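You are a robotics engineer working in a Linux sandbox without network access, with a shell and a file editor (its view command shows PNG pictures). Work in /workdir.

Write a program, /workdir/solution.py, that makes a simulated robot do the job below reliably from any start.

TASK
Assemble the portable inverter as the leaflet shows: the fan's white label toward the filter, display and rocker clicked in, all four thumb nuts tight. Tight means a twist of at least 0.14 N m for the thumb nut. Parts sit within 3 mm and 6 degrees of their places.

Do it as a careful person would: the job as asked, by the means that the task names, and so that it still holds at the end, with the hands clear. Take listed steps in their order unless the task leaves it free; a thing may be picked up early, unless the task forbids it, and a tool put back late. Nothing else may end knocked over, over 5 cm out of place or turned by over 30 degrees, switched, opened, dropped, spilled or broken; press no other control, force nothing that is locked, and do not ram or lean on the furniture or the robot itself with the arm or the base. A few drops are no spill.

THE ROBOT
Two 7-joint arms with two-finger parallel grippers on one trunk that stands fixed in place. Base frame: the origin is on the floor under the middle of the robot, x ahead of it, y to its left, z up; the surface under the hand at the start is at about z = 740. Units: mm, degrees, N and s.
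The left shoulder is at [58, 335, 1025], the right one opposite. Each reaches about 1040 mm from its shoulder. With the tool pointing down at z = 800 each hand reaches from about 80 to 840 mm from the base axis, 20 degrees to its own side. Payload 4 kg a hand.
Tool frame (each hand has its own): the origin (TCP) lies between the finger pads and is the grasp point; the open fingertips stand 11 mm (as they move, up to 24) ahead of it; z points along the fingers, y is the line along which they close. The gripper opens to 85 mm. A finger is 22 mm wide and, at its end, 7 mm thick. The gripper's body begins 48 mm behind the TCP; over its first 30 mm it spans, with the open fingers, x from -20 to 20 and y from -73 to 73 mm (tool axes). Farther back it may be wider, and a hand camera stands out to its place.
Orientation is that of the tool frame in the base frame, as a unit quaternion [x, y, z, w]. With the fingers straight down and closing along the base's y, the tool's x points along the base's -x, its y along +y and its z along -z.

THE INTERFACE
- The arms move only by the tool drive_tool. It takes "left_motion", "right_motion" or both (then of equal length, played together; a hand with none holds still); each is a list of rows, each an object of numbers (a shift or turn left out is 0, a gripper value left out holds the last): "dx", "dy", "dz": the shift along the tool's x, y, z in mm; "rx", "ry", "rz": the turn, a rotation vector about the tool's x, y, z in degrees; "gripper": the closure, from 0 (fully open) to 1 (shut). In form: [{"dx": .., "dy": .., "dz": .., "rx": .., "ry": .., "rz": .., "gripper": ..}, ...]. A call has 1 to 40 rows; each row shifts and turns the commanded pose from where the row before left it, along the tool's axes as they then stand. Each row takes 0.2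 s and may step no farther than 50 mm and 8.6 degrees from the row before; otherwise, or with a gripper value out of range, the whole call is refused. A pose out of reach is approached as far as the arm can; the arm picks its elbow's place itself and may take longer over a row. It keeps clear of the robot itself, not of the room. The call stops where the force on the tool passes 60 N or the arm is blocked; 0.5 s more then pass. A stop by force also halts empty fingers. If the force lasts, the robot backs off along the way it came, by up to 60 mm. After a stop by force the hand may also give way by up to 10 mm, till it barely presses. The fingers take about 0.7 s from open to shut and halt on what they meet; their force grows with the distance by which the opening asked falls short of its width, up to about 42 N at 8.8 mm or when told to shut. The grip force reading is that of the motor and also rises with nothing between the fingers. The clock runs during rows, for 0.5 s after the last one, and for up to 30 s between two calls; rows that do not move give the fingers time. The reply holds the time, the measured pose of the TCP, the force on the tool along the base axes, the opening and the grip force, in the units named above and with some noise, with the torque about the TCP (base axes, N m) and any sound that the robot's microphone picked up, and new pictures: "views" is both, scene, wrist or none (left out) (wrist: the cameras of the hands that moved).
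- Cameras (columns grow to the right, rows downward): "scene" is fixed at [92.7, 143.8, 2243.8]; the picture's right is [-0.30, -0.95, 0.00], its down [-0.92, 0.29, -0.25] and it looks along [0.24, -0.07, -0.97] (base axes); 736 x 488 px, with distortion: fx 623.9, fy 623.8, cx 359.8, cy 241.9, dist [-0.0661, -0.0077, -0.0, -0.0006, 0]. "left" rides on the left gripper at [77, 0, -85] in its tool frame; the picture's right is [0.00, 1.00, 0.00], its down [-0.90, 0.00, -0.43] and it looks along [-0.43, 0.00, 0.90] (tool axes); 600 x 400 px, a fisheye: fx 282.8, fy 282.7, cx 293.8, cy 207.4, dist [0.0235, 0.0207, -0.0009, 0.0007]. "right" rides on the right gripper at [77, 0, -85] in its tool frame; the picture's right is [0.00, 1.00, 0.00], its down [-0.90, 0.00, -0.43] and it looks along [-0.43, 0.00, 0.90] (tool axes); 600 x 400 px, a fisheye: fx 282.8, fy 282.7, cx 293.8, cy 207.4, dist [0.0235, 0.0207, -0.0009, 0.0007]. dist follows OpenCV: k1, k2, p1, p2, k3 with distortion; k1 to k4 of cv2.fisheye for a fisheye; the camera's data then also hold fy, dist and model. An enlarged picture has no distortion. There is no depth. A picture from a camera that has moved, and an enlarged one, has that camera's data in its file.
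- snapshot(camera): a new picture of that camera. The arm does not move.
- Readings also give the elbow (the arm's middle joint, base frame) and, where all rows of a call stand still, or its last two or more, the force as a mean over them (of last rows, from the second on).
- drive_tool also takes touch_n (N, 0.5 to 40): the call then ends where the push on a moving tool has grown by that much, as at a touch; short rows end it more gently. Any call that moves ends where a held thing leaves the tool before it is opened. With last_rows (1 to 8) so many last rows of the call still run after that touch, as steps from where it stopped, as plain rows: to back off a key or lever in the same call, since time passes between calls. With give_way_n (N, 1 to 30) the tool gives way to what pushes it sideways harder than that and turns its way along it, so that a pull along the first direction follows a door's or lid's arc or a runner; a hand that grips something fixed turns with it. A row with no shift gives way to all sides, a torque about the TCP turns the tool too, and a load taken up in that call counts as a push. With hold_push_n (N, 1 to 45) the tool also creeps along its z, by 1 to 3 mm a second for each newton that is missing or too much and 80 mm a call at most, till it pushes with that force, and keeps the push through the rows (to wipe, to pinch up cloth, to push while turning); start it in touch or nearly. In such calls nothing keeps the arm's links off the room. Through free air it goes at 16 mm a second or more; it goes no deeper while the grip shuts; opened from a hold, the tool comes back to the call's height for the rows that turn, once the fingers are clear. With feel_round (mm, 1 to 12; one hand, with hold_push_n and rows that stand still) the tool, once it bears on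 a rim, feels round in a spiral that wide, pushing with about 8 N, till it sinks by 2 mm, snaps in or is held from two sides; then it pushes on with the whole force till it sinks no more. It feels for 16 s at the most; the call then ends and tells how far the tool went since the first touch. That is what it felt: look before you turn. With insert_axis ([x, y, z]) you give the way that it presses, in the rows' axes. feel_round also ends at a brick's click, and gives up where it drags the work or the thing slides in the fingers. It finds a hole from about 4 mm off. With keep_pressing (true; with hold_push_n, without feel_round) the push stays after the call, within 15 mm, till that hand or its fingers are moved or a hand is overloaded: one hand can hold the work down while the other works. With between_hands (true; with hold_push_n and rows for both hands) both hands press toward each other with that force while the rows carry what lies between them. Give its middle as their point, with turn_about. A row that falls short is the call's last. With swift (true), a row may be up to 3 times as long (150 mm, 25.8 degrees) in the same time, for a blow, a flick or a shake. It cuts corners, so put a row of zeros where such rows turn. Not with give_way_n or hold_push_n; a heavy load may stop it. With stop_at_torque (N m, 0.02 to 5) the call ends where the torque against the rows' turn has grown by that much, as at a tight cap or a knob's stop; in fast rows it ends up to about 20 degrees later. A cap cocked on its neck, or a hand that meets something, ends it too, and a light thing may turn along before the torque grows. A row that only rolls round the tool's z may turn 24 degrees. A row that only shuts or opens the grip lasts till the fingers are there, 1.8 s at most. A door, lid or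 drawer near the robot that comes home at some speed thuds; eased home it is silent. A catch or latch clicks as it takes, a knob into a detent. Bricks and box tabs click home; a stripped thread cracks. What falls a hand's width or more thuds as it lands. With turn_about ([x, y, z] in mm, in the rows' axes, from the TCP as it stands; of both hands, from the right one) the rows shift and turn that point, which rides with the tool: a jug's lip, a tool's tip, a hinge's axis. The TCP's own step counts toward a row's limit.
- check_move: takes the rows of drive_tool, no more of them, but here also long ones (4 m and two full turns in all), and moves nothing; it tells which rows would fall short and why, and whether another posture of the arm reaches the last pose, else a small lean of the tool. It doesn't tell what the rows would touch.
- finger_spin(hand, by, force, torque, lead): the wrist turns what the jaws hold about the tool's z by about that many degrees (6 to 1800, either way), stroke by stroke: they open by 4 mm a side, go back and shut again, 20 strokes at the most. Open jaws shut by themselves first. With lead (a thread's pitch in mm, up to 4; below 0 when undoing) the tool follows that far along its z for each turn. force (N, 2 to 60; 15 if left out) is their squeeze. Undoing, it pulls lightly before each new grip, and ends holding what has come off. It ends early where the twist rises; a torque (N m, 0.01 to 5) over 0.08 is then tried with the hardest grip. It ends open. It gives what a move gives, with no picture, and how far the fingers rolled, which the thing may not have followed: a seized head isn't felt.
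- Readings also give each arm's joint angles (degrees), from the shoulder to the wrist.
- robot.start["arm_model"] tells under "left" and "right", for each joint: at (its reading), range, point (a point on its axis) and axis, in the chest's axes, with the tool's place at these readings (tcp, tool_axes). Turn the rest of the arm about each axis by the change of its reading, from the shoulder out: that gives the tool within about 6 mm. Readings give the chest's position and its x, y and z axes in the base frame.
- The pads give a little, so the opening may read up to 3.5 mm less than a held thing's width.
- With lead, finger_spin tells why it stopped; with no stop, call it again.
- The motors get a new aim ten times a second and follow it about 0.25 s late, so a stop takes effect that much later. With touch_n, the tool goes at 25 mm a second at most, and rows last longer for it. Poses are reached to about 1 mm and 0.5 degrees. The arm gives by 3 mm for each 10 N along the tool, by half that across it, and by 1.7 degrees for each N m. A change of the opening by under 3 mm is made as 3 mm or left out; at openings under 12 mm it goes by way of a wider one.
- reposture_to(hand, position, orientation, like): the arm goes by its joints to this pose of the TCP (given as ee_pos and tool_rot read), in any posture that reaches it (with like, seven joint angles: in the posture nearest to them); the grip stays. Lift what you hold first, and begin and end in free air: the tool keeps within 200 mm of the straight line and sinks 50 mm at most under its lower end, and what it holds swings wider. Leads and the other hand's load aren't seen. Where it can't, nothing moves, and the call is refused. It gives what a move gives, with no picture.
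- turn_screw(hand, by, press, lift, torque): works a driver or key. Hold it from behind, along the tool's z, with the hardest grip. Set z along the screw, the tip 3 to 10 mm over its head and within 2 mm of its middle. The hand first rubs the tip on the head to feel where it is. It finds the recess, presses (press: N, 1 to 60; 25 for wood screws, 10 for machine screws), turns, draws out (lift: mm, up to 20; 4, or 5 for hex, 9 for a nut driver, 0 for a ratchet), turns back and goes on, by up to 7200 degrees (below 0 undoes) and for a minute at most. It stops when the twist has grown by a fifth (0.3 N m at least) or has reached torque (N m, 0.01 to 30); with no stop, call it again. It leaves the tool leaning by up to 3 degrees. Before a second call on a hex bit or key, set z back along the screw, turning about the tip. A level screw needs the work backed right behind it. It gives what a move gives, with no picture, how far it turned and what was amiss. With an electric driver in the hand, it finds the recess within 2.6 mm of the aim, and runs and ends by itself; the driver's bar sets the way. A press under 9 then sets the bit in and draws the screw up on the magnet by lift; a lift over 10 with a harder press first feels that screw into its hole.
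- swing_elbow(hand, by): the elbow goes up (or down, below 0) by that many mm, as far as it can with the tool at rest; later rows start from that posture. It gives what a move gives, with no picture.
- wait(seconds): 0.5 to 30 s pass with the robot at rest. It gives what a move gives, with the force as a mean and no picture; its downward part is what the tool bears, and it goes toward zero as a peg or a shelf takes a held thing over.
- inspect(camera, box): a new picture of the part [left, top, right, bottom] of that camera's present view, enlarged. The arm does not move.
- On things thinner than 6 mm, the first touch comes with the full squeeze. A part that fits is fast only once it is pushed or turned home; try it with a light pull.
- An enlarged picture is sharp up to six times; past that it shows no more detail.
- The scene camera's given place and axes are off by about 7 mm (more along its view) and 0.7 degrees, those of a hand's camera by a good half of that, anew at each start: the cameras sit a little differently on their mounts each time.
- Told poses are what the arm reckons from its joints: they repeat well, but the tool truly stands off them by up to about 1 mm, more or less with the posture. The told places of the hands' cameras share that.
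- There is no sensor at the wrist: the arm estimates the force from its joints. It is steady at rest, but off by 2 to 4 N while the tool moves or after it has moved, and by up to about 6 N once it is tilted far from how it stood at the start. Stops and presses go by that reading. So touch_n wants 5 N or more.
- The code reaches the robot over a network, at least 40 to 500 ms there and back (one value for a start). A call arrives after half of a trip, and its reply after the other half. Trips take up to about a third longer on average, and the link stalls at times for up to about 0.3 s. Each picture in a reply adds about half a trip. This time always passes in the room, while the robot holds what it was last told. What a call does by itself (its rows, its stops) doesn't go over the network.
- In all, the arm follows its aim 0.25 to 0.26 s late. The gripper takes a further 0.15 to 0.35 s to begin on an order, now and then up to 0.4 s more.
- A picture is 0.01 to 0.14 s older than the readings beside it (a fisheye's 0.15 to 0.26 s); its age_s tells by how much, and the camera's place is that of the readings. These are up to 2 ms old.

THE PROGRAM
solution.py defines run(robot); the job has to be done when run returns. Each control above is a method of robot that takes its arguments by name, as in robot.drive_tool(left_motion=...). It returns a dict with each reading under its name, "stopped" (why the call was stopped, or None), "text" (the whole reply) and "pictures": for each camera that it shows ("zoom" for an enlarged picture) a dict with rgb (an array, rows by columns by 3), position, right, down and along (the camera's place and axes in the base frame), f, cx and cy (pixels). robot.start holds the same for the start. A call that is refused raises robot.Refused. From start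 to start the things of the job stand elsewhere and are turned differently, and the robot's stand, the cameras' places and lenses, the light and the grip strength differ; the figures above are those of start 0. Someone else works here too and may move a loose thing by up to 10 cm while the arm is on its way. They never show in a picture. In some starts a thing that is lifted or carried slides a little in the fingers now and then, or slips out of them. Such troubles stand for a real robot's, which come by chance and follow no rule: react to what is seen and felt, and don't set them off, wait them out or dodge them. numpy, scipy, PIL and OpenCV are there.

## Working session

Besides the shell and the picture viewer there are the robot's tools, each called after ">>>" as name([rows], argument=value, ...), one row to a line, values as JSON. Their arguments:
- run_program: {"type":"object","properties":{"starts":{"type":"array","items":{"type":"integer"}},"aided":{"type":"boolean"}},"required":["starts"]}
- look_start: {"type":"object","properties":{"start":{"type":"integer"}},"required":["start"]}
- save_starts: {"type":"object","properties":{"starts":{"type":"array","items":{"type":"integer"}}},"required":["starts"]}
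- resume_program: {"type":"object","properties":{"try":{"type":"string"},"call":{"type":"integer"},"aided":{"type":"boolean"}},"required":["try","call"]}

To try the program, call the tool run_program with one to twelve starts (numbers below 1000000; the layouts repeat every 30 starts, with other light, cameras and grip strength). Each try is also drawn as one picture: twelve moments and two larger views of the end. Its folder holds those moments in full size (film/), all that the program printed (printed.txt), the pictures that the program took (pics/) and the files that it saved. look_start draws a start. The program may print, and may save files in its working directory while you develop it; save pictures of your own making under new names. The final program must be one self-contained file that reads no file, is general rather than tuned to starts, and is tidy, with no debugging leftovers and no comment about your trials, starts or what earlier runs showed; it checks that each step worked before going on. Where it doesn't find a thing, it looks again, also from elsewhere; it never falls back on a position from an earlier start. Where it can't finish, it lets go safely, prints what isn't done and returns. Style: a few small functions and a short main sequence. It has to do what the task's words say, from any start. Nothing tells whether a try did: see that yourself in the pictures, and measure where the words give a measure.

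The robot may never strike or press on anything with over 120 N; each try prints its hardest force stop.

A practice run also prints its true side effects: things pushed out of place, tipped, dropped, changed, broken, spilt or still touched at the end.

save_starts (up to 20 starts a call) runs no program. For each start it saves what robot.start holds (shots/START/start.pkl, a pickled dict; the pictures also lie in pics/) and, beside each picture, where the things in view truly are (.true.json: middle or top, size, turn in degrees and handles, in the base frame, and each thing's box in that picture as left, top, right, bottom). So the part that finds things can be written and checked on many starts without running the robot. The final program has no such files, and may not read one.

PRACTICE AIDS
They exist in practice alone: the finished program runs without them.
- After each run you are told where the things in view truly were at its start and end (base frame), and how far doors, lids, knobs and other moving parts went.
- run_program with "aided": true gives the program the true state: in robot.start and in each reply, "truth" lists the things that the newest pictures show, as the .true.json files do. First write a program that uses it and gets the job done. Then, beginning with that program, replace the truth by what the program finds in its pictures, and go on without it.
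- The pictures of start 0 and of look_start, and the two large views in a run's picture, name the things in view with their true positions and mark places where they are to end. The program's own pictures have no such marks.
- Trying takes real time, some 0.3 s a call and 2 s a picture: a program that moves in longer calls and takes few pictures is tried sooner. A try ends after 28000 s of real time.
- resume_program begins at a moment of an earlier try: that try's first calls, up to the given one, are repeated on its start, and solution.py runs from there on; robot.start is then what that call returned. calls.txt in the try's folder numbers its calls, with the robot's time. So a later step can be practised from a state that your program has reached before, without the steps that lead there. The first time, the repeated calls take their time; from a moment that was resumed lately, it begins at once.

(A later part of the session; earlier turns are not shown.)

```bash
cd /workdir && cat src/h_steps.py src/e_arm.py
```

```text
# ---------------------------------------------------------------- handling things

PITCH = 0.8
TWIST = 0.25  # N m, well over the 0.14 that count as tight


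def close_on(thing, hold):
    arm, grip = hold.arm, hold.grip
    arm.open_to(grip.width - 10)
    if not max(1, grip.width - 4) < arm.opening < hold.width + 2:
        raise Trouble(f"the fingers did not close on the {thing.name}")
    drawn_out = 11 * (1 - math.cos(math.radians(hold.lean)))  # as it swings into line
    arm.load, arm.grip, arm.hold = thing, grip, shift(z=drawn_out) @ inverse(grip.pose)


def let_go(arm):
    """Opens a little and backs off."""
    arm.load = None
    arm.open_to(arm.opening + PLAY)
    arm.move_to(arm.pose @ shift(z=-APPROACH), 10)


def look_at(bench, arm, thing, spans, close=False):
    """Measures a thing before it is gripped; from close by it is enough that its colours are still there."""
    planned, others = thing.pose, bench.pairs(thing)
    view = arm.view(thing.centre, thing.shape.radius + (12 if close else 25))
    try:
        if visible_marks(view, thing.shape, planned, others).sum() > 25:
            bench.refit(thing, [view], *spans(3 if close else 8))
    except Trouble:
        if not close or likeness([view], thing.shape, planned, others) < 0.65:
            raise
    if apart(planned, thing.pose)[1] > 10:
        thing.doubted = False
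        raise Misjudged(f"the {thing.name} lies another way than it seemed")


def reach_for(bench, thing, hold, spans):
    """Closes in on a thing that the hand is facing, looking at it on the way, and grips it."""
    arm, tool = hold.arm, hold.tool
    look_at(bench, arm, thing, spans)
    arm.open_to(hold.width + PLAY)
    arm.move_to(thing.pose @ tool @ shift(z=-APPROACH), 18)
    look_at(bench, arm, thing, spans, close=True)
    arm.move_to(thing.pose @ tool @ shift(z=3 - APPROACH))
    arm.feel_to(thing.pose @ tool, 4)
    if apart(arm.pose, thing.pose @ tool)[0] > 1.5:
        raise Trouble(f"something is in the way of the {thing.name}")
    close_on(thing, hold)


def take_hold(bench, thing, take):
    tool = thing.pose @ take.tool
    bench.park(bench.other(take.arm))
    bench.missed.append(tool)
    bench.travel(take.arm, tool @ shift(z=-APPROACH))
    thing.doubted = True
    reach_for(bench, thing, take, lambda mm: [bench.spans(thing, thing.pose, mm)])
    thing.doubted = False
    bench.missed.pop()


def unscrew(arm):
    """Spins a nut off its stud, and ends holding it."""
    nut, arm.load = arm.load, None
    for _ in range(6):
        arm.call("finger_spin", hand=arm.side, by=-1800, lead=-PITCH, torque=2 * TWIST)
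        if arm.opening < arm.grip.width + 2:
            arm.load, nut.pose = nut, arm.pose @ arm.hold
            return
    raise Trouble("the nut does not come off")


def comes_free(bench, arm):
    """Lifts a load that touches the chassis off it; if the chassis comes along, it is set down again."""
    def steadiness():
        view = bench.other(arm).view(chassis.centre, 150)
        view.block(*arm.bodies()[0])
        return fit([view], chassis.shape, chassis.pose, flat(6, 2), bench.pairs(chassis)).support

    chassis, caught = bench.chassis, arm.pose
    if bench.gap_to_chassis(arm.load) > 2:
        return True
    before = steadiness()
    arm.move_to(shift(z=25) @ caught, 4)
    if steadiness() > 0.75 * before - 0.03:
        return True
    arm.feel_to(caught)
    return False


def pick_up(bench, thing, take):
    arm = take.arm
    take_hold(bench, thing, take)
    lifted = shift(z=LIFT) @ arm.aim
    if thing.name == "nut" and bench.gap_to_chassis(thing) < -2.5:
        unscrew(arm)
    if not comes_free(bench, arm):
        if apply(thing.pose, thing.shape.corners)[:, 2].min() < TABLE_Z + 3:  # its rim lies under the chassis
            arm.feel_to(shift(*20 * unit((thing.centre - bench.chassis.centre)[:2])) @ arm.aim, touch=15)
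        let_go(arm)
        raise Trouble(f"the {thing.name} sticks in the chassis")
    arm.move_to(lifted, 7)


def measure_load(bench, arm, views):
    """Finds how the thing sits in the fingers now; it slides and swings mostly along the pads."""
    pads, rock = arm.pose @ shift(z=tip_z(arm.opening) - 5), 2 * (arm.grip.width > THIN)
    bench.refit(arm.load, views, (8, 0.7, 8, rock, 14, rock), (20, 1, 20, 15, 40, 15), pivot=pads)
    arm.hold = inverse(arm.pose) @ arm.load.pose


def put_down(bench, arm, pose):
    """Lowers the load until it touches, and lets go."""
    thing = arm.load
    pose = shift(z=TABLE_Z - apply(pose, thing.shape.corners)[:, 2].min()) @ pose
    bench.travel(arm, pose @ inverse(arm.hold))
    view = arm.view(thing.centre, thing.shape.radius + 15)
    with contextlib.suppress(Trouble):
        measure_load(bench, arm, [view])
        pose = min((pose @ way for way in (np.eye(4), *thing.shape.twins)), key=lambda way: apart(way, thing.pose)[1])
        arm.move_to(shift(z=25) @ pose @ inverse(arm.hold), 15)
    arm.feel_to(shift(z=-0.5) @ pose @ inverse(arm.hold))
    if not arm.load or thing.pose[2, 3] > pose[2, 3] + thing.shape.radius:
        raise Trouble(f"the {thing.name} did not get to the table")
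    let_go(arm)
    thing.pose = pose


def relocate(bench, thing, take, give):
    pick_up(bench, thing, take)
    put_down(bench, give.arm, give.pose)


def hand_over(bench, thing, take, give, meeting):
    giver, taker = take.arm, give.arm
    pick_up(bench, thing, take)
    bench.travel(giver, meeting @ inverse(giver.hold))
    measure_load(bench, giver, [giver.view(thing.centre, thing.shape.radius + 15)])
    between_hands = gap(thing.pose @ give.grip.pose, open_hand(give.width), giver.bodies()[:1])
    if between_hands < 1 or apart(thing.pose, meeting)[1] > 30:
        set_aside(bench, giver)
        return
    bench.travel(taker, thing.pose @ give.grip.pose @ shift(z=-130))
    taker.move_to(thing.pose @ give.grip.pose @ shift(z=-90), 15)
    reach_for(bench, thing, give, lambda mm: [free(mm, 0), free(mm, 1.5 * mm)])
    let_go(giver)
    giver.move_to(giver.aim @ shift(z=-60))
    bench.park(giver)


def set_aside(bench, arm):
    """Puts the load on a free spot of the table, lying in any way that the hand allows."""
    thing, grip = arm.load, grip_in(arm)
    bench.park(bench.other(arm))
    for rest in (*thing.shape.rests, turn(*rotation_of(thing.pose))):
        for poses in free_spots(bench, thing, rest):
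            just_over = [shift(z=4) @ pose for pose in poses]
            for hold in holds_at(bench, thing, just_over, [(arm, grip)], most_tilt=80).values():
                put_down(bench, arm, hold.pose)
                return
    raise Trouble(f"there is no place to put the {thing.name} down")


def slide_chassis(bench, cost):
    """Slides the chassis a little, if there is a free place with a cost under 0."""
    chassis = bench.chassis
    goals = [shift(*turn(z=way)[:3, 0] * mm) @ bench.first_place @ turn(z=yaw)
             for way, mm, yaw in itertools.product(range(0, 360, 20), (20, 30, 38), range(-16, 17, 4))]
    takes = holds_at(bench, chassis, [chassis.pose], headroom=APPROACH, most_tilt=20)
    for goal in sorted(goals, key=lambda goal: cost(goal) + sum(apart(goal, chassis.pose)) / 10):
        if cost(goal) < 0 and gap(goal, chassis.shape, bench.pairs(chassis) + bench.room) > 15:
            ways = {grip: apart(chassis.pose @ grip.pose, goal @ grip.pose)[0] for grip in grips_of(chassis.shape)}
            leading = [(arm, grip) for arm, grip in takes if ways[grip] > 0.7 * max(ways.values())]
            if carry := best_carry(takes, holds_at(bench, chassis, [goal], leading, headroom=APPROACH)):
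                arm = carry[1].arm
                take_hold(bench, chassis, carry[1])
                arm.feel_to(goal @ arm.grip.pose, 2, touch=20)
                let_go(arm)
                bench.refit(chassis, [arm.view(chassis.centre, 150)], flat(10, 6))
                return


def make_room(bench, thing):
    """Moves aside what lies nearest to a thing that no hand gets at: a loose part, or else the chassis."""
    def clearance(pose, shape):
        return gap(thing.pose, thing.shape, [(pose, shape)], 90)

    gaps = {other: clearance(other.pose, other.shape) for other in bench.things
            if other is not thing and other.pose is not None}
    for other in sorted(gaps, key=gaps.get):
        if gaps[other] < 30 and other.name not in ("chassis", "stand") and (take := easiest(takes_of(bench, other))):
            pick_up(bench, other, take)
            set_aside(bench, take.arm)
            return
    if thing.last is not None and 0 < gaps[bench.chassis] < 70:
        slide_chassis(bench, lambda goal: gaps[bench.chassis] + 15 - clearance(goal, bench.chassis.shape))
    thing.doubted = True
    raise Trouble(f"no hand gets at the {thing.name}")


def next_move(bench, thing, takes, gives):
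    """What brings the thing nearer to a hold that suits, by way of the table or from hand to hand; or None."""
    if carry := best_relay(bench, thing, takes, gives):
        return lambda: relocate(bench, thing, *carry[1:])
    spots = (holds_at(bench, thing, poses) for poses in free_spots(bench, thing, thing.shape.rests[0]))
    for holds in itertools.chain([gives], itertools.islice(spots, 2)) if thing.shape.radius > SMALL else []:
        if handover := best_handover(bench, thing, takes, holds):
            return lambda: hand_over(bench, thing, *handover)
    if carry := best_tipping(bench, thing, takes):
        return lambda: relocate(bench, thing, *carry[1:])
    return None


def move_first(bench, thing, takes, gives):
    """What brings the thing, lying as it does, to a spot where there is a next move; or None."""
    lying = thing.pose
    for poses in itertools.islice(free_spots(bench, thing, turn(*rotation_of(lying))), 5):
        for pose in poses[:1] if thing.shape.round and abs(lying[2, 2]) > 0.9 else poses:
            thing.pose = pose
            carry = best_carry(takes, holds_at(bench, thing, [pose], takes))
            onward = carry and next_move(bench, thing, takes_of(bench, thing), gives)
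            thing.pose = lying
            if onward:
                return lambda: relocate(bench, thing, *carry[1:])
    return None


def fetch(bench, thing, goals, **limits):
    """Gets the thing into a hand that can bring it to one of the goals; returns that hold."""
    for _ in range(9):
        if arm := bench.holder(thing):
            for give in holds_at(bench, thing, goals, [(arm, grip_in(arm))], **limits).values():
                return give
            set_aside(bench, arm)
        if thing.pose is None:
            raise Trouble(f"the {thing.name} is not in sight")
        takes, gives = takes_of(bench, thing), holds_at(bench, thing, goals, **limits)
        if not gives:
            raise Trouble(f"no hand gets at the {thing.name}'s place")
        if not takes:
            make_room(bench, thing)
            continue
        carry = best_carry(takes, gives)
        with contextlib.suppress(Misjudged):
            if carry and carry[1].cost < easiest(takes).cost + 12:
                pick_up(bench, thing, carry[1])
                return carry[2]
            if move := next_move(bench, thing, takes, gives) or move_first(bench, thing, takes, gives):
                move()
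            else:
                pick_up(bench, thing, easiest(takes))
    raise Trouble(f"the {thing.name} can't be taken the right way round")


# ---------------------------------------------------------------- the arms

UPPER_ARM, FOREARM, WRIST_TO_TCP = 421.0, 314.5, 309.5
DOWN = turn(y=180)
GIVE = 0.3  # mm that an arm yields for each newton
LOST = "left the tool"
WIDE_BOX = [124, 0, 464, 340]
PAD_BOXES = [[115, 225, 255, 365], [335, 225, 475, 365]]


def rows_between(start, end, step):
    distance, angle = apart(start, end)
    count = max(1, math.ceil(distance / step), math.ceil(angle / min(6, step)))
    spin = rotation_of(inverse(start) @ end) / count
    shifts = [(end - start)[:3, 3] @ (start @ turn(*spin * i))[:3, :3] / count for i in range(count)]
    return [dict(zip(("dx", "dy", "dz", "rx", "ry", "rz"), map(float, (*part, *spin)))) for part in shifts]


class Arm:
    def __init__(self, robot, side, sign, clicks):
        self.robot, self.side, self.clicks = robot, side, clicks
        self.sign, self.signs = sign, np.array([-sign, 1, sign, 1, sign, 1, sign])
        self.shoulder = np.array([60.0, 330 * sign, 1025])
        self.load = self.grip = self.hold = None  # the thing in the hand, and its pose there
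        self.read(robot.start)
        self.aim = self.parking = self.pose
        self.lens = robot.start["pictures"][side]
        self.mount = inverse(self.pose) @ camera_pose(self.lens)
        self.mount_error, self.table_tint = np.eye(4), None

    def read(self, reply):
        self.pose = shift(*reply[f"{self.side}_ee_pos"])
        self.pose[:3, :3] = Rotation.from_quat(reply[f"{self.side}_tool_rot"]).as_matrix()
        self.opening = min(85.0, max(0.0, reply[f"{self.side}_opening"]))
        self.joints = np.array(reply[f"{self.side}_joint angles"])
        if self.load:
            self.load.pose = self.pose @ self.hold

    def call(self, control, **arguments):
        reply = getattr(self.robot, control)(**arguments)
        self.read(reply)
        self.clicks += [sound for sound in ("snap", "click") if sound in str(reply.get("heard"))]
        if reply["stopped"] or control in ("reposture_to", "finger_spin"):
            self.aim = self.pose
        if self.load and (LOST in (reply["stopped"] or "") or self.opening < 0.5):
            thing, self.load = self.load, None
            thing.lose()
            raise Trouble(f"the {thing.name} slipped from the fingers")
        return reply

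    def posture(self, pose):
        """Joint angles for a pose with the elbow straight over the arm's line, or None."""
        reach = apply(pose, (0, 0, -WRIST_TO_TCP)) - self.shoulder
        length = math.hypot(*reach)
        if not 300 < length < 729 or reach[0] < 130:
            return None
        swing = heading(reach)
        off_line = arccos((UPPER_ARM ** 2 + length ** 2 - FOREARM ** 2) / (2 * UPPER_ARM * length))
        lift = arccos(reach[2] / length) - off_line
        elbow = arccos((length ** 2 - UPPER_ARM ** 2 - FOREARM ** 2) / (2 * UPPER_ARM * FOREARM))
        hand = turn(y=-lift - elbow) @ turn(z=-swing) @ pose
        for way in SIDES:
            twist, bend = heading(way * hand[:, 2]), way * arccos(hand[2, 2])
            roll = -heading(way * hand[2])
            if abs(twist) < 135 and abs(bend) < 112 and abs(roll) < 168:
                return self.signs * (swing, lift, 0, elbow, twist, bend, roll)
        return None

    def pose_at(self, joints):
        pose = shift(*self.shoulder)
        lengths = 0, 0, UPPER_ARM, FOREARM, 0, 0, WRIST_TO_TCP
        for axis, angle, length in zip("zyzyzyz", self.signs * joints, lengths):
            pose = pose @ turn(**{axis: angle}) @ shift(z=length)
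        return pose @ turn(z=180)

    def strain(self, *poses):
        """A cost that grows near the joints' limits; inf if the wrist would have to flip between the poses."""
        postures = [self.posture(pose) for pose in poses]
        if any(joints is None for joints in postures) or np.ptp(postures, 0).max() > 70:
            return math.inf
        _, _, _, elbow, twist, bend, roll = np.abs(postures).T
        excesses = [35 - elbow, elbow - 115, (twist - 70) / 3, 25 - bend, bend - 100, (roll - 140) / 2]
        return np.maximum(0, excesses).sum(0).max() / 6

    def bodies(self, pose=None):
        """The hand and its load as (pose, shape) pairs."""
        pose = self.pose if pose is None else pose
        return [(pose, hand_shape(round(self.opening)))] + ([(pose @ self.hold, self.load.shape)] if self.load else [])

    def drive(self, rows, **options):
        return self.call("drive_tool", **{f"{self.side}_motion": rows}, **options)

    def feel_to(self, pose, step=3.0, touch=8.0):
        """Goes straight to a pose; tells why it stopped short, if it did."""
        rows = rows_between(self.aim, pose, step)
        for first in range(0, len(rows), 40):
            stopped = self.drive(rows[first:first + 40], **({"touch_n": touch} if touch else {}))["stopped"]
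            if stopped:
                return stopped
        self.aim = pose
        return None

    def move_to(self, pose, step=25.0):
        """Goes straight to a pose in free air, making up for what a push before took from the way."""
        for _ in range(3):
            stopped = self.feel_to(pose, step, touch=None)
            if stopped and LOST not in stopped:
                raise Trouble(f"the {self.side} arm was {stopped}")
            if apart(self.pose, pose)[0] < 3:
                return
            self.aim = self.pose
        raise Trouble(f"the {self.side} arm falls short")

    def push_down(self, force, **options):
        reply = self.drive([{}] * 8, hold_push_n=force, insert_axis=(-self.aim[2, :3]).tolist(), **options)
        self.aim = self.pose if reply["stopped"] else shift(z=-GIVE * force) @ self.pose

    def swing_to(self, pose, halvings=2):
        """Goes to a pose by the joints; where the robot finds no way, in two halves, and a short stretch straight."""
        joints, orientation = self.posture(pose), Rotation.from_matrix(pose[:3, :3]).as_quat()
        if joints is None:
            raise Trouble(f"the {self.side} arm falls short")
        try:
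            stopped = self.call("reposture_to", hand=self.side, position=pose[:3, 3].tolist(),
                                orientation=orientation.tolist(), like=joints.tolist())["stopped"]
        except self.robot.Refused:
            if halvings:
                self.swing_to(self.pose_at((self.joints + joints) / 2 * (1, 1, 0, 1, 1, 1, 1)), halvings - 1)
                self.swing_to(pose, halvings - 1)
            else:
                self.move_to(pose)
            return
        if stopped:
            raise Trouble(f"the {self.side} arm was stopped: {stopped}")
        self.aim = pose

    def open_to(self, opening):
        if abs(min(opening, 85) - self.opening) > 1.5:
            self.drive([{"gripper": float(np.clip(1 - opening / 85, 0, 1))}])

    def inspect(self, box, with_fingers=False):
        self.call("wait", seconds=0.5)
        picture = self.robot.inspect(camera=self.side, box=box)["pictures"]["zoom"]
        view = View(picture, camera_pose(picture) @ self.mount_error, self.table_tint)
        if not with_fingers:
            view.block(self.pose, finger_shape(round(self.opening)))
        return view

    def view(self, point, radius):
        """An enlarged picture of what lies round a point."""
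        local = apply(inverse(self.pose @ self.mount @ self.mount_error), point)
        angle = math.atan2(math.hypot(*local[:2]), local[2])
        centre = (self.lens["cx"], self.lens["cy"]) + self.lens["f"] * angle * unit(local[:2])
        half = int(np.clip(self.lens["f"] * math.atan(radius / math.hypot(*local)), 45, 170))
        column, row = np.clip(centre, half, np.subtract((600, 400), half)).astype(int).tolist()
        view = self.inspect([column - half, row - half, column + half, row + half])
        view.shade = 0.5 * (math.hypot(*local) < 200)
        return view

    def camera_at(self, place, yaw, slant):
        """The pose that puts the camera at a place, looking that far off straight down."""
        pitch = arccos(self.mount[2, 2]) - slant
        return shift(*place) @ turn(z=yaw) @ DOWN @ turn(y=pitch) @ shift(*-self.mount[:3, 3])
```

```bash
cd /workdir && cat dev/fanlook.py; export OMP_NUM_THREADS=1 OPENBLAS_NUM_THREADS=1; python dev/fanlook.py 055_start420:554,138,87 055_start421:645,-20,83 055_start422:523,-58,-95 055_start423:529,-59,-69 055_start424:582,87,-70 055_start425:608,87,-81 055_start426:514,46,-95 055_start427:570,121,-105 055_start428:594,84,109 055_start429:624,49,89 2>&1 | tail -12
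```

```text
# python dev/fanlook.py RUN:x,y,yaw ...   crops of the seated fan from either side
exec(open('/workdir/dev/lib.py').read())
rows=[]
for a in sys.argv[1:]:
    r,p=a.split(':'); x,y,yaw=map(float,p.split(',')); C=shift(x,y,740)@turn(z=yaw); seat=C@SEATS[2].pose; S=fan_shape(); c=apply(seat,S.middle); got=[]
    for f in sorted(glob.glob(f'runs/{r}/pics/*zoom.png'),key=lambda f:int(os.path.basename(f).split('_')[0])):
        j=json.load(open(f[:-4]+'.json')); j['rgb']=cv2.imread(f)[...,::-1]; v=View(j,camera_pose(j)); u=v.project(c); h,w=v.open.shape
        if not(20<u[0]<w-20 and 20<u[1]<h-20): continue
        P,_,seen=near_side(v,S,seat,[(C,chassis_shape())]); dark=(sample(v.image,v.project(P[seen])).max(1)<85).mean() if seen.mean()>0.4 else 0
        if dark<0.6: continue
        ft=fit([v],S,seat,(8,8,8,0,0,2),[(C,chassis_shape())])
        if ft.support<0.5: continue
        d=unit(v.eye-c)@C[:3,0]; s=v.focal*62/math.dist(v.eye,c)
        up=v.project(c+(0,0,10))-u; ang=heading(up)+90
        M=cv2.getRotationMatrix2D(tuple(u),ang,100/s); M[:,2]+=100-u
        im=cv2.warpAffine((255*(v.image[...,::-1]/255)**0.7).astype('u1'),M,(200,200))
        cv2.putText(im,f"{r[-3:]} #{os.path.basename(f).split('_')[0]} {'filter side' if d>0 else 'inner side'}",(2,12),0,0.42,(0,0,255),1)
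        got.append((d,im,ft.support))
        if len(got)>=18: break
    g=[k for k in got if k[2]>0.35]
    plus=[k for k in g if k[0]>0.2][:2]; minus=[k for k in g if k[0]<-0.2][:3-min(2,len(plus))]
    rows+=([k[1] for k in plus+minus]+[np.zeros((200,200,3),'u1')]*3)[:3]
rows+=[np.zeros((200,200,3),'u1')]*(-len(rows)%6)
cv2.imwrite('/tmp/a.png',np.vstack([np.hstack(rows[i:i+6]) for i in range(0,len(rows),6)]))
```

View /tmp/a.png

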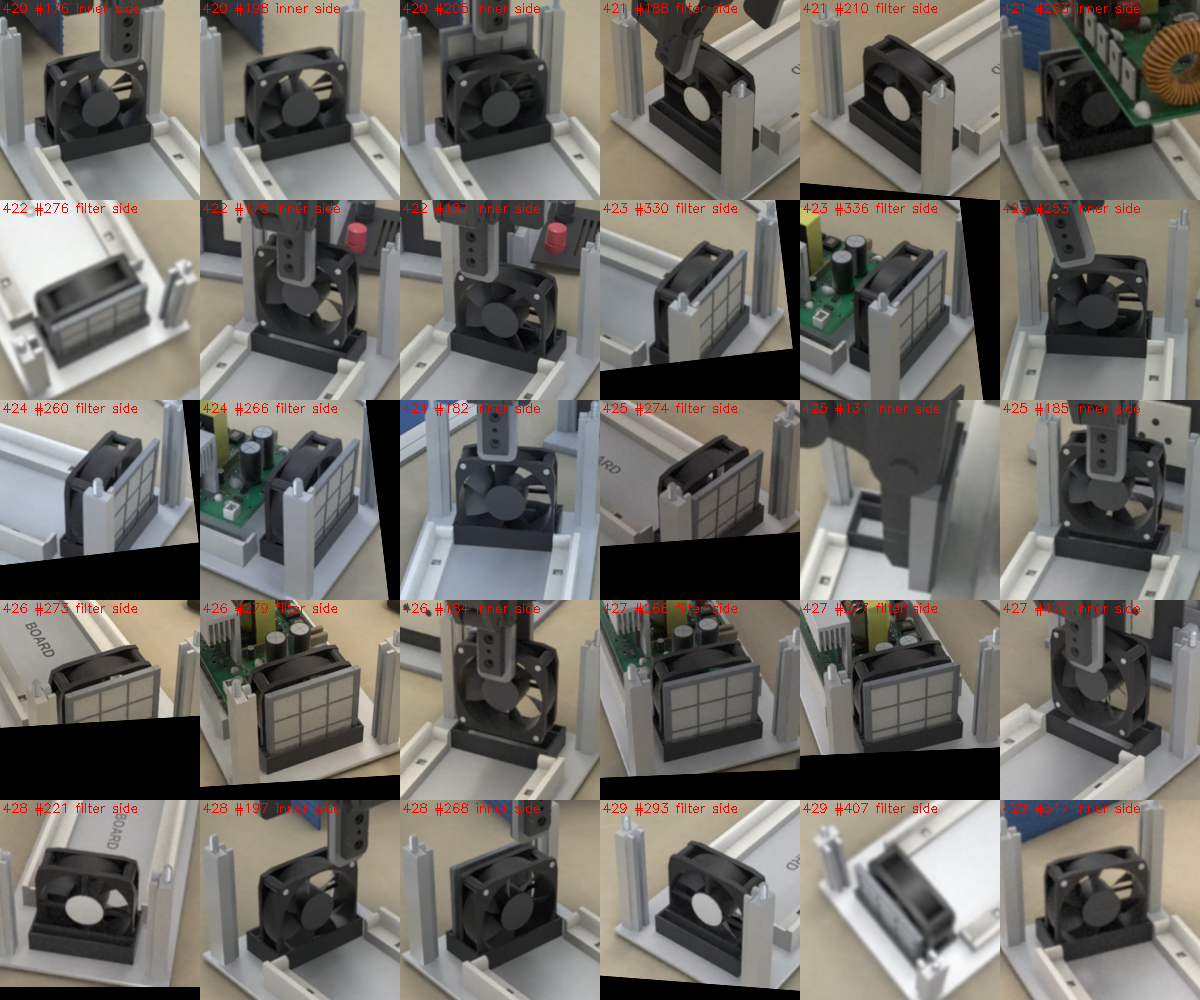

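>>> run_program(starts=[430,431,432,433,434,435,436,437,438,439])

```text
start 430: the program ran to its end; ended at 1763 s after 716 calls; force stops 1, the hardest at 60 N; side effects: none; picture: runs/056_start430/film.png
truly, at the start (base frame, mm): inverter chassis middle [573.0, -15.0, 786.0], turned -100.0 degrees; board rail middle [423.0, 15.0, 749.0], turned -96.0 degrees; board rail middle [357.0, -4.0, 749.0], turned 98.0 degrees; tested circuit board middle [429.0, 273.0, 764.0], turned -160.0 degrees; case fan middle [477.0, -216.0, 770.0], turned -73.0 degrees; air filter middle [588.0, -251.0, 777.0], turned -91.0 degrees; louvred end plate middle [495.0, -398.0, 750.0], turned 175.0 degrees; outlet end plate middle [589.0, -200.0, 785.0], turned -91.0 degrees; inverter cover middle [590.0, 308.0, 795.0], turned -92.0 degrees; thumb nut middle [414.0, -180.0, 746.0], turned 113.0 degrees; thumb nut middle [502.0, -276.0, 746.0], turned -81.0 degrees; thumb nut middle [341.0, -197.0, 746.0], turned 91.0 degrees; thumb nut middle [401.0, -247.0, 746.0], turned -83.0 degrees; display module middle [403.0, -459.0, 749.0], turned 130.0 degrees; power rocker middle [344.0, -310.0, 751.0], turned -21.0 degrees; plate stand middle [588.0, -251.0, 758.0], turned -91.0 degrees
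truly, at the end (base frame, mm): inverter chassis middle [573.0, -15.0, 786.0], turned -101.0 degrees; board rail middle [613.0, -14.0, 755.0], turned -101.0 degrees; board rail middle [536.0, 0.0, 755.0], turned 79.0 degrees; tested circuit board middle [574.0, -7.0, 778.0], turned 169.0 degrees; case fan middle [555.0, -109.0, 776.0], turned 19.0 degrees; air filter middle [552.0, -125.0, 776.0], turned -100.0 degrees; louvred end plate middle [549.0, -141.0, 784.0], turned -101.0 degrees; outlet end plate middle [594.0, 99.0, 784.0], turned -101.0 degrees; inverter cover middle [574.0, -14.0, 801.0], turned -101.0 degrees; thumb nut middle [546.0, 111.0, 830.0], turned 105.0 degrees; thumb nut middle [599.0, -141.0, 830.0], turned -109.0 degrees; thumb nut middle [643.0, 93.0, 830.0], turned 65.0 degrees; thumb nut middle [502.0, -122.0, 830.0], turned -110.0 degrees; display module middle [588.0, 65.0, 823.0], turned -101.0 degrees; power rocker middle [559.0, -93.0, 824.0], turned 79.0 degrees; plate stand middle [588.0, -251.0, 758.0], turned -91.0 degrees
Trouble: the louvre is not where it should be
The inverter is assembled.

start 431: the program ran to its end; ended at 2521 s after 993 calls; force stops 0; side effects: none; picture: runs/056_start431/film.png
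truly, at the start (base frame, mm): inverter chassis middle [594.0, 95.0, 786.0], turned -108.0 degrees; board rail middle [472.0, 104.0, 749.0], turned -91.0 degrees; board rail middle [406.0, 56.0, 749.0], turned -72.0 degrees; tested circuit board middle [461.0, 369.0, 764.0], turned 166.0 degrees; case fan middle [469.0, -101.0, 770.0], turned -107.0 degrees; air filter middle [610.0, -158.0, 777.0], turned -95.0 degrees; louvred end plate middle [618.0, -267.0, 755.0], turned -95.0 degrees; outlet end plate middle [614.0, -107.0, 785.0], turned -95.0 degrees; inverter cover middle [714.0, 463.0, 795.0], turned 173.0 degrees; thumb nut middle [507.0, -161.0, 746.0], turned 86.0 degrees; thumb nut middle [417.0, -200.0, 746.0], turned 104.0 degrees; thumb nut middle [411.0, -287.0, 746.0], turned -75.0 degrees; thumb nut middle [496.0, -363.0, 746.0], turned -36.0 degrees; display module middle [652.0, -382.0, 749.0], turned -83.0 degrees; power rocker middle [511.0, -219.0, 751.0], turned 135.0 degrees; plate stand middle [610.0, -158.0, 758.0], turned -95.0 degrees
truly, at the end (base frame, mm): inverter chassis middle [595.0, 95.0, 786.0], turned -108.0 degrees; board rail middle [634.0, 91.0, 755.0], turned -108.0 degrees; board rail middle [560.0, 115.0, 755.0], turned 72.0 degrees; tested circuit board middle [597.0, 103.0, 778.0], turned 162.0 degrees; case fan middle [565.0, 4.0, 776.0], turned -39.0 degrees; air filter middle [560.0, -11.0, 776.0], turned -108.0 degrees; louvred end plate middle [556.0, -27.0, 784.0], turned -108.0 degrees; outlet end plate middle [631.0, 205.0, 784.0], turned -108.0 degrees; inverter cover middle [595.0, 96.0, 801.0], turned -108.0 degrees; thumb nut middle [605.0, -33.0, 830.0], turned 14.0 degrees; thumb nut middle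 [584.0, 224.0, 830.0], turned 10.0 degrees; thumb nut middle [511.0, -3.0, 830.0], turned -72.0 degrees; thumb nut middle [678.0, 193.0, 830.0], turned -68.0 degrees; display module middle [620.0, 172.0, 823.0], turned -108.0 degrees; power rocker middle [570.0, 20.0, 824.0], turned -109.0 degrees; plate stand middle [610.0, -158.0, 758.0], turned -95.0 degrees
Trouble: the outlet slipped from the fingers
Trouble: the rocker slipped from the fingers
Trouble: the nut slipped from the fingers
Trouble: the nut did not get to the table
The inverter is assembled.

start 432: the program ran to its end; ended at 1707 s after 676 calls; force stops 0; side effects: none; picture: runs/056_start432/film.png
truly, at the start (base frame, mm): inverter chassis middle [630.0, 20.0, 786.0], turned -83.0 degrees; board rail middle [784.0, 23.0, 749.0], turned -90.0 degrees; board rail middle [449.0, -34.0, 749.0], turned 107.0 degrees; tested circuit board middle [461.0, 307.0, 764.0], turned -11.0 degrees; case fan middle [466.0, -184.0, 770.0], turned -69.0 degrees; air filter middle [705.0, -268.0, 777.0], turned -109.0 degrees; louvred end plate middle [683.0, -447.0, 750.0], turned 33.0 degrees; outlet end plate middle [722.0, -219.0, 785.0], turned -109.0 degrees; inverter cover middle [806.0, 409.0, 795.0], turned 126.0 degrees; thumb nut middle [482.0, -470.0, 746.0], turned 158.0 degrees; thumb nut middle [702.0, -399.0, 746.0], turned -149.0 degrees; thumb nut middle [439.0, -338.0, 746.0], turned -123.0 degrees; thumb nut middle [511.0, -80.0, 746.0], turned -8.0 degrees; display module middle [466.0, -250.0, 749.0], turned 50.0 degrees; power rocker middle [573.0, -352.0, 751.0], turned -97.0 degrees; plate stand middle [705.0, -268.0, 758.0], turned -109.0 degrees
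truly, at the end (base frame, mm): inverter chassis middle [630.0, 22.0, 786.0], turned -83.0 degrees; board rail middle [668.0, 34.0, 755.0], turned -83.0 degrees; board rail middle [590.0, 24.0, 755.0], turned 97.0 degrees; tested circuit board middle [629.0, 30.0, 778.0], turned -173.0 degrees; case fan middle [641.0, -74.0, 776.0], turned 34.0 degrees; air filter middle [644.0, -89.0, 776.0], turned -83.0 degrees; louvred end plate middle [646.0, -105.0, 784.0], turned -83.0 degrees; outlet end plate middle [615.0, 137.0, 784.0], turned -83.0 degrees; inverter cover middle [629.0, 23.0, 801.0], turned -83.0 degrees; thumb nut middle [664.0, 146.0, 830.0], turned 124.0 degrees; thumb nut middle [595.0, -102.0, 830.0], turned -179.0 degrees; thumb nut middle [566.0, 134.0, 830.0], turned -145.0 degrees; thumb nut middle [694.0, -90.0, 830.0], turned -39.0 degrees; display module middle [619.0, 102.0, 823.0], turned 97.0 degrees; power rocker middle [639.0, -57.0, 824.0], turned -83.0 degrees; plate stand middle [705.0, -268.0, 758.0], turned -109.0 degrees
The inverter is assembled.

start 433: the program ran to its end; ended at 1958 s after 698 calls; force stops 0; side effects: none; picture: runs/056_start433/film.png
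truly, at the start (base frame, mm): inverter chassis middle [632.0, 148.0, 786.0], turned -93.0 degrees; board rail middle [502.0, 121.0, 749.0], turned -91.0 degrees; board rail middle [453.0, 109.0, 749.0], turned 96.0 degrees; tested circuit board middle [509.0, 440.0, 764.0], turned -177.0 degrees; case fan middle [535.0, -92.0, 770.0], turned -58.0 degrees; air filter middle [687.0, -155.0, 777.0], turned -66.0 degrees; louvred end plate middle [729.0, -248.0, 755.0], turned -66.0 degrees; outlet end plate middle [666.0, -108.0, 785.0], turned -66.0 degrees; inverter cover middle [723.0, 470.0, 795.0], turned 34.0 degrees; thumb nut middle [653.0, -19.0, 746.0], turned -16.0 degrees; thumb nut middle [497.0, -24.0, 746.0], turned -80.0 degrees; thumb nut middle [737.0, 103.0, 746.0], turned -176.0 degrees; thumb nut middle [452.0, -267.0, 746.0], turned 24.0 degrees; display module middle [463.0, -147.0, 749.0], turned 95.0 degrees; power rocker middle [583.0, -309.0, 751.0], turned 64.0 degrees; plate stand middle [687.0, -155.0, 758.0], turned -66.0 degrees
truly, at the end (base frame, mm): inverter chassis middle [632.0, 148.0, 786.0], turned -93.0 degrees; board rail middle [671.0, 154.0, 755.0], turned -93.0 degrees; board rail middle [593.0, 158.0, 755.0], turned 87.0 degrees; tested circuit board middle [632.0, 156.0, 778.0], turned 177.0 degrees; case fan middle [626.0, 52.0, 776.0], turned 28.0 degrees; air filter middle [626.0, 36.0, 776.0], turned -93.0 degrees; louvred end plate middle [625.0, 20.0, 784.0], turned -93.0 degrees; outlet end plate middle [638.0, 264.0, 784.0], turned -93.0 degrees; inverter cover middle [633.0, 149.0, 801.0], turned -93.0 degrees; thumb nut middle [675.0, 27.0, 830.0], turned -45.0 degrees; thumb nut middle [576.0, 32.0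, 830.0], turned -107.0 degrees; thumb nut middle [589.0, 270.0, 830.0], turned 160.0 degrees; thumb nut middle [688.0, 264.0, 830.0], turned -3.0 degrees; display module middle [637.0, 229.0, 823.0], turned 87.0 degrees; power rocker middle [628.0, 69.0, 824.0], turned 87.0 degrees; plate stand middle [687.0, -155.0, 758.0], turned -66.0 degrees
The inverter is assembled.

start 434: the program ran to its end; ended at 2111 s after 801 calls; force stops 0; side effects: none; picture: runs/056_start434/film.png
truly, at the start (base frame, mm): inverter chassis middle [565.0, 143.0, 786.0], turned -87.0 degrees; board rail middle [449.0, 127.0, 749.0], turned 99.0 degrees; board rail middle [344.0, 141.0, 749.0], turned -79.0 degrees; tested circuit board middle [396.0, 412.0, 764.0], turned -178.0 degrees; case fan middle [385.0, -69.0, 770.0], turned -103.0 degrees; air filter middle [575.0, -129.0, 777.0], turned -75.0 degrees; louvred end plate middle [347.0, -213.0, 750.0], turned 144.0 degrees; outlet end plate middle [562.0, -79.0, 785.0], turned -75.0 degrees; inverter cover middle [648.0, 507.0, 795.0], turned -44.0 degrees; thumb nut middle [435.0, -192.0, 746.0], turned -120.0 degrees; thumb nut middle [423.0, -5.0, 746.0], turned -144.0 degrees; thumb nut middle [435.0, -127.0, 746.0], turned 45.0 degrees; thumb nut middle [347.0, -336.0, 746.0], turned 119.0 degrees; display module middle [520.0, -399.0, 749.0], turned -176.0 degrees; power rocker middle [572.0, -298.0, 751.0], turned -156.0 degrees; plate stand middle [575.0, -129.0, 758.0], turned -75.0 degrees
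truly, at the end (base frame, mm): inverter chassis middle [562.0, 146.0, 786.0], turned -85.0 degrees; board rail middle [600.0, 157.0, 755.0], turned -86.0 degrees; board rail middle [522.0, 150.0, 755.0], turned 95.0 degrees; tested circuit board middle [561.0, 153.0, 778.0], turned -176.0 degrees; case fan middle [569.0, 50.0, 776.0], turned 32.0 degrees; air filter middle [570.0, 34.0, 776.0], turned -86.0 degrees; louvred end plate middle [572.0, 18.0, 784.0], turned -85.0 degrees; outlet end plate middle [552.0, 261.0, 784.0], turned -85.0 degrees; inverter cover middle [561.0, 147.0, 801.0], turned -86.0 degrees; thumb nut middle [522.0, 23.0, 830.0], turned -121.0 degrees; thumb nut middle [620.0, 31.0, 830.0], turned -167.0 degrees; thumb nut middle [503.0, 261.0, 830.0], turned 30.0 degrees; thumb nut middle [602.0, 268.0, 830.0], turned 95.0 degrees; display module middle [555.0, 226.0, 823.0], turned -86.0 degrees; power rocker middle [568.0, 67.0, 824.0], turned -86.0 degrees; plate stand middle [575.0, -129.0, 758.0], turned -75.0 degrees
Trouble: the louvre slipped from the fingers
The inverter is assembled.

start 435: the program ran to its end; ended at 2520 s after 960 calls; force stops 0; side effects: none; picture: runs/056_start435/film.png
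truly, at the start (base frame, mm): inverter chassis middle [491.0, 76.0, 786.0], turned -88.0 degrees; board rail middle [361.0, 46.0, 749.0], turned 98.0 degrees; board rail middle [288.0, 98.0, 749.0], turned 102.0 degrees; tested circuit board middle [376.0, 450.0, 764.0], turned 84.0 degrees; case fan middle [370.0, -107.0, 770.0], turned -116.0 degrees; air filter middle [525.0, -237.0, 777.0], turned -90.0 degrees; louvred end plate middle [528.0, -333.0, 755.0], turned -90.0 degrees; outlet end plate middle [525.0, -186.0, 785.0], turned -90.0 degrees; inverter cover middle [550.0, 394.0, 795.0], turned -87.0 degrees; thumb nut middle [290.0, -231.0, 746.0], turned 90.0 degrees; thumb nut middle [316.0, -161.0, 746.0], turned -105.0 degrees; thumb nut middle [441.0, -105.0, 746.0], turned 143.0 degrees; thumb nut middle [435.0, -324.0, 746.0], turned -71.0 degrees; display module middle [603.0, -68.0, 749.0], turned 72.0 degrees; power rocker middle [341.0, -240.0, 751.0], turned -113.0 degrees; plate stand middle [525.0, -237.0, 758.0], turned -90.0 degrees
truly, at the end (base frame, mm): inverter chassis middle [491.0, 76.0, 786.0], turned -88.0 degrees; board rail middle [530.0, 85.0, 755.0], turned -88.0 degrees; board rail middle [451.0, 83.0, 755.0], turned 92.0 degrees; tested circuit board middle [491.0, 85.0, 778.0], turned -178.0 degrees; case fan middle [493.0, -20.0, 776.0], turned 35.0 degrees; air filter middle [494.0, -36.0, 776.0], turned -88.0 degrees; louvred end plate middle [495.0, -52.0, 784.0], turned -88.0 degrees; outlet end plate middle [488.0, 191.0, 784.0], turned -88.0 degrees; inverter cover middle [491.0, 76.0, 801.0], turned -88.0 degrees; thumb nut middle [438.0, 193.0, 830.0], turned 156.0 degrees; thumb nut middle [445.0, -45.0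, 830.0], turned -160.0 degrees; thumb nut middle [544.0, -42.0, 830.0], turned 113.0 degrees; thumb nut middle [537.0, 196.0, 830.0], turned -99.0 degrees; display module middle [489.0, 156.0, 823.0], turned -88.0 degrees; power rocker middle [494.0, -4.0, 824.0], turned -89.0 degrees; plate stand middle [525.0, -237.0, 758.0], turned -90.0 degrees
Trouble: the nut slipped from the fingers
Trouble: the nut slipped from the fingers
Trouble: the nut slipped from the fingers
The inverter is assembled.

start 436: the program ran to its end; ended at 1962 s after 730 calls; force stops 0; side effects: none; picture: runs/056_start436/film.png
truly, at the start (base frame, mm): inverter chassis middle [526.0, 98.0, 786.0], turned 92.0 degrees; board rail middle [419.0, 140.0, 749.0], turned -95.0 degrees; board rail middle [651.0, 199.0, 749.0], turned 78.0 degrees; tested circuit board middle [442.0, 445.0, 764.0], turned 2.0 degrees; case fan middle [468.0, -162.0, 770.0], turned -100.0 degrees; air filter middle [593.0, -197.0, 777.0], turned -85.0 degrees; louvred end plate middle [335.0, -41.0, 750.0], turned 28.0 degrees; outlet end plate middle [589.0, -146.0, 785.0], turned -85.0 degrees; inverter cover middle [646.0, 494.0, 795.0], turned -176.0 degrees; thumb nut middle [403.0, -225.0, 746.0], turned -171.0 degrees; thumb nut middle [478.0, -89.0, 746.0], turned 156.0 degrees; thumb nut middle [562.0, -327.0, 746.0], turned 160.0 degrees; thumb nut middle [360.0, -198.0, 746.0], turned -92.0 degrees; display module middle [341.0, 54.0, 749.0], turned -88.0 degrees; power rocker middle [357.0, 163.0, 751.0], turned 9.0 degrees; plate stand middle [593.0, -197.0, 758.0], turned -85.0 degrees
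truly, at the end (base frame, mm): inverter chassis middle [526.0, 97.0, 786.0], turned 92.0 degrees; board rail middle [488.0, 88.0, 755.0], turned 92.0 degrees; board rail middle [565.0, 90.0, 755.0], turned -88.0 degrees; tested circuit board middle [526.0, 89.0, 778.0], turned 2.0 degrees; case fan middle [523.0, 193.0, 776.0], turned -152.0 degrees; air filter middle [522.0, 209.0, 776.0], turned -88.0 degrees; louvred end plate middle [522.0, 226.0, 784.0], turned 92.0 degrees; outlet end plate middle [530.0, -18.0, 784.0], turned 91.0 degrees; inverter cover middle [526.0, 97.0, 801.0], turned 92.0 degrees; thumb nut middle [579.0, -20.0, 830.0], turned 167.0 degrees; thumb nut middle [473.0, 215.0, 830.0], turned 130.0 degrees; thumb nut middle [480.0, -23.0, 830.0], turned 136.0 degrees; thumb nut middle [572.0, 218.0, 830.0], turned -60.0 degrees; display module middle [529.0, 17.0, 823.0], turned -88.0 degrees; power rocker middle [524.0, 177.0, 824.0], turned 92.0 degrees; plate stand middle [593.0, -197.0, 758.0], turned -85.0 degrees
Trouble: the rail is not where it should be
The inverter is assembled.

start 437: the program ran to its end; ended at 2381 s after 972 calls; force stops 0; side effects: none; picture: runs/056_start437/film.png
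truly, at the start (base frame, mm): inverter chassis middle [502.0, 98.0, 786.0], turned 86.0 degrees; board rail middle [339.0, 142.0, 749.0], turned -57.0 degrees; board rail middle [324.0, -39.0, 749.0], turned 105.0 degrees; tested circuit board middle [385.0, 440.0, 764.0], turned 10.0 degrees; case fan middle [426.0, -72.0, 770.0], turned -83.0 degrees; air filter middle [553.0, -164.0, 777.0], turned -82.0 degrees; louvred end plate middle [412.0, -184.0, 744.0], turned -159.0 degrees; outlet end plate middle [546.0, -113.0, 785.0], turned -82.0 degrees; inverter cover middle [529.0, 456.0, 795.0], turned -99.0 degrees; thumb nut middle [371.0, -154.0, 746.0], turned 78.0 degrees; thumb nut middle [372.0, -233.0, 746.0], turned -81.0 degrees; thumb nut middle [401.0, -314.0, 746.0], turned 162.0 degrees; thumb nut middle [598.0, -282.0, 746.0], turned 153.0 degrees; display module middle [326.0, -390.0, 749.0], turned -14.0 degrees; power rocker middle [618.0, 36.0, 751.0], turned 2.0 degrees; plate stand middle [553.0, -164.0, 758.0], turned -82.0 degrees
truly, at the end (base frame, mm): inverter chassis middle [503.0, 98.0, 786.0], turned 86.0 degrees; board rail middle [463.0, 92.0, 755.0], turned 86.0 degrees; board rail middle [541.0, 87.0, 755.0], turned -94.0 degrees; tested circuit board middle [502.0, 90.0, 778.0], turned -4.0 degrees; case fan middle [510.0, 194.0, 776.0], turned -157.0 degrees; air filter middle [511.0, 210.0, 776.0], turned -94.0 degrees; louvred end plate middle [512.0, 226.0, 784.0], turned 86.0 degrees; outlet end plate middle [495.0, -18.0, 784.0], turned 86.0 degrees; inverter cover middle [504.0, 99.0, 801.0], turned 86.0 degrees; thumb nut middle [462.0, 220.0, 830.0], turned 92.0 degrees; thumb nut middle [561.0, 213.0, 830.0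], turned 100.0 degrees; thumb nut middle [445.0, -17.0, 830.0], turned 167.0 degrees; thumb nut middle [544.0, -24.0, 830.0], turned 168.0 degrees; display module middle [498.0, 19.0, 823.0], turned -94.0 degrees; power rocker middle [509.0, 178.0, 824.0], turned 86.0 degrees; plate stand middle [553.0, -164.0, 758.0], turned -82.0 degrees
Trouble: the fingers did not close on the louvre
Trouble: the nut slipped from the fingers
Trouble: the nut is not where it should be
The inverter is assembled.

start 438: the program ran to its end; ended at 2208 s after 852 calls; force stops 0; side effects: none; picture: runs/056_start438/film.png
truly, at the start (base frame, mm): inverter chassis middle [583.0, 89.0, 786.0], turned 74.0 degrees; board rail middle [409.0, 87.0, 749.0], turned 80.0 degrees; board rail middle [331.0, 51.0, 749.0], turned -91.0 degrees; tested circuit board middle [406.0, 470.0, 764.0], turned -4.0 degrees; case fan middle [385.0, -90.0, 770.0], turned -84.0 degrees; air filter middle [558.0, -164.0, 777.0], turned -93.0 degrees; louvred end plate middle [409.0, -284.0, 750.0], turned -121.0 degrees; outlet end plate middle [560.0, -112.0, 785.0], turned -93.0 degrees; inverter cover middle [565.0, 437.0, 795.0], turned -88.0 degrees; thumb nut middle [449.0, -179.0, 746.0], turned -32.0 degrees; thumb nut middle [370.0, -32.0, 746.0], turned -119.0 degrees; thumb nut middle [466.0, -105.0, 746.0], turned -162.0 degrees; thumb nut middle [529.0, -340.0, 746.0], turned -129.0 degrees; display module middle [367.0, -148.0, 749.0], turned -154.0 degrees; power rocker middle [708.0, -200.0, 751.0], turned 83.0 degrees; plate stand middle [558.0, -164.0, 758.0], turned -93.0 degrees
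truly, at the end (base frame, mm): inverter chassis middle [581.0, 91.0, 786.0], turned 75.0 degrees; board rail middle [541.0, 93.0, 755.0], turned 75.0 degrees; board rail middle [617.0, 73.0, 755.0], turned -105.0 degrees; tested circuit board middle [580.0, 83.0, 778.0], turned -15.0 degrees; case fan middle [606.0, 183.0, 776.0], turned -169.0 degrees; air filter middle [610.0, 199.0, 776.0], turned -105.0 degrees; louvred end plate middle [614.0, 215.0, 784.0], turned 75.0 degrees; outlet end plate middle [552.0, -21.0, 784.0], turned 75.0 degrees; inverter cover middle [580.0, 90.0, 801.0], turned 75.0 degrees; thumb nut middle [659.0, 193.0, 830.0], turned -57.0 degrees; thumb nut middle [564.0, 219.0, 830.0], turned -150.0 degrees; thumb nut middle [598.0, -37.0, 830.0], turned 172.0 degrees; thumb nut middle [502.0, -11.0, 830.0], turned -124.0 degrees; display module middle [560.0, 13.0, 823.0], turned -105.0 degrees; power rocker middle [601.0, 168.0, 824.0], turned -105.0 degrees; plate stand middle [558.0, -164.0, 758.0], turned -93.0 degrees
Trouble: the rocker is not where it should be
Trouble: the rocker sticks in the chassis
The inverter is assembled.

start 439: the program ran to its end; ended at 1773 s after 693 calls; force stops 0; side effects: none; picture: runs/056_start439/film.png
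truly, at the start (base frame, mm): inverter chassis middle [628.0, -53.0, 786.0], turned -97.0 degrees; board rail middle [515.0, -34.0, 749.0], turned -93.0 degrees; board rail middle [434.0, -3.0, 749.0], turned 84.0 degrees; tested circuit board middle [532.0, 290.0, 764.0], turned -63.0 degrees; case fan middle [448.0, -240.0, 770.0], turned -83.0 degrees; air filter middle [683.0, -308.0, 777.0], turned -90.0 degrees; louvred end plate middle [575.0, -539.0, 750.0], turned 25.0 degrees; outlet end plate middle [683.0, -257.0, 785.0], turned -90.0 degrees; inverter cover middle [708.0, 286.0, 795.0], turned -94.0 degrees; thumb nut middle [843.0, -383.0, 746.0], turned 148.0 degrees; thumb nut middle [738.0, -154.0, 746.0], turned -44.0 degrees; thumb nut middle [772.0, -199.0, 746.0], turned -159.0 degrees; thumb nut middle [504.0, -441.0, 746.0], turned -13.0 degrees; display module middle [463.0, -300.0, 749.0], turned 145.0 degrees; power rocker middle [474.0, -176.0, 751.0], turned -168.0 degrees; plate stand middle [683.0, -308.0, 758.0], turned -90.0 degrees
truly, at the end (base frame, mm): inverter chassis middle [628.0, -52.0, 786.0], turned -97.0 degrees; board rail middle [668.0, -49.0, 755.0], turned -97.0 degrees; board rail middle [591.0, -40.0, 755.0], turned 83.0 degrees; tested circuit board middle [630.0, -44.0, 778.0], turned 173.0 degrees; case fan middle [616.0, -148.0, 776.0], turned 27.0 degrees; air filter middle [614.0, -164.0, 776.0], turned -98.0 degrees; louvred end plate middle [612.0, -180.0, 784.0], turned -97.0 degrees; outlet end plate middle [643.0, 62.0, 784.0], turned -97.0 degrees; inverter cover middle [629.0, -52.0, 801.0], turned -97.0 degrees; thumb nut middle [693.0, 59.0, 830.0], turned 123.0 degrees; thumb nut middle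 [662.0, -177.0, 830.0], turned -77.0 degrees; thumb nut middle [594.0, 72.0, 830.0], turned 173.0 degrees; thumb nut middle [564.0, -164.0, 830.0], turned -14.0 degrees; display module middle [639.0, 28.0, 823.0], turned 83.0 degrees; power rocker middle [619.0, -131.0, 824.0], turned -97.0 degrees; plate stand middle [683.0, -308.0, 758.0], turned -90.0 degrees
Trouble: the cover is not where it should be
The inverter is assembled.
```

```bash
cd /workdir; cmp solution.py /tmp/solution_055.py && cmp solution.py runs/056_start430/solution.py && echo same; export OMP_NUM_THREADS=1 OPENBLAS_NUM_THREADS=1; python dev/fanlook.py 056_start430:573,-15,-100 056_start431:594,95,-108 056_start432:630,20,-83 056_start433:632,148,-93 056_start434:565,143,-87 056_start435:491,76,-88 056_start436:526,98,92 056_start437:502,98,86 056_start438:583,89,74 056_start439:628,-53,-97 2>&1 | tail -12
```

```text
same
```

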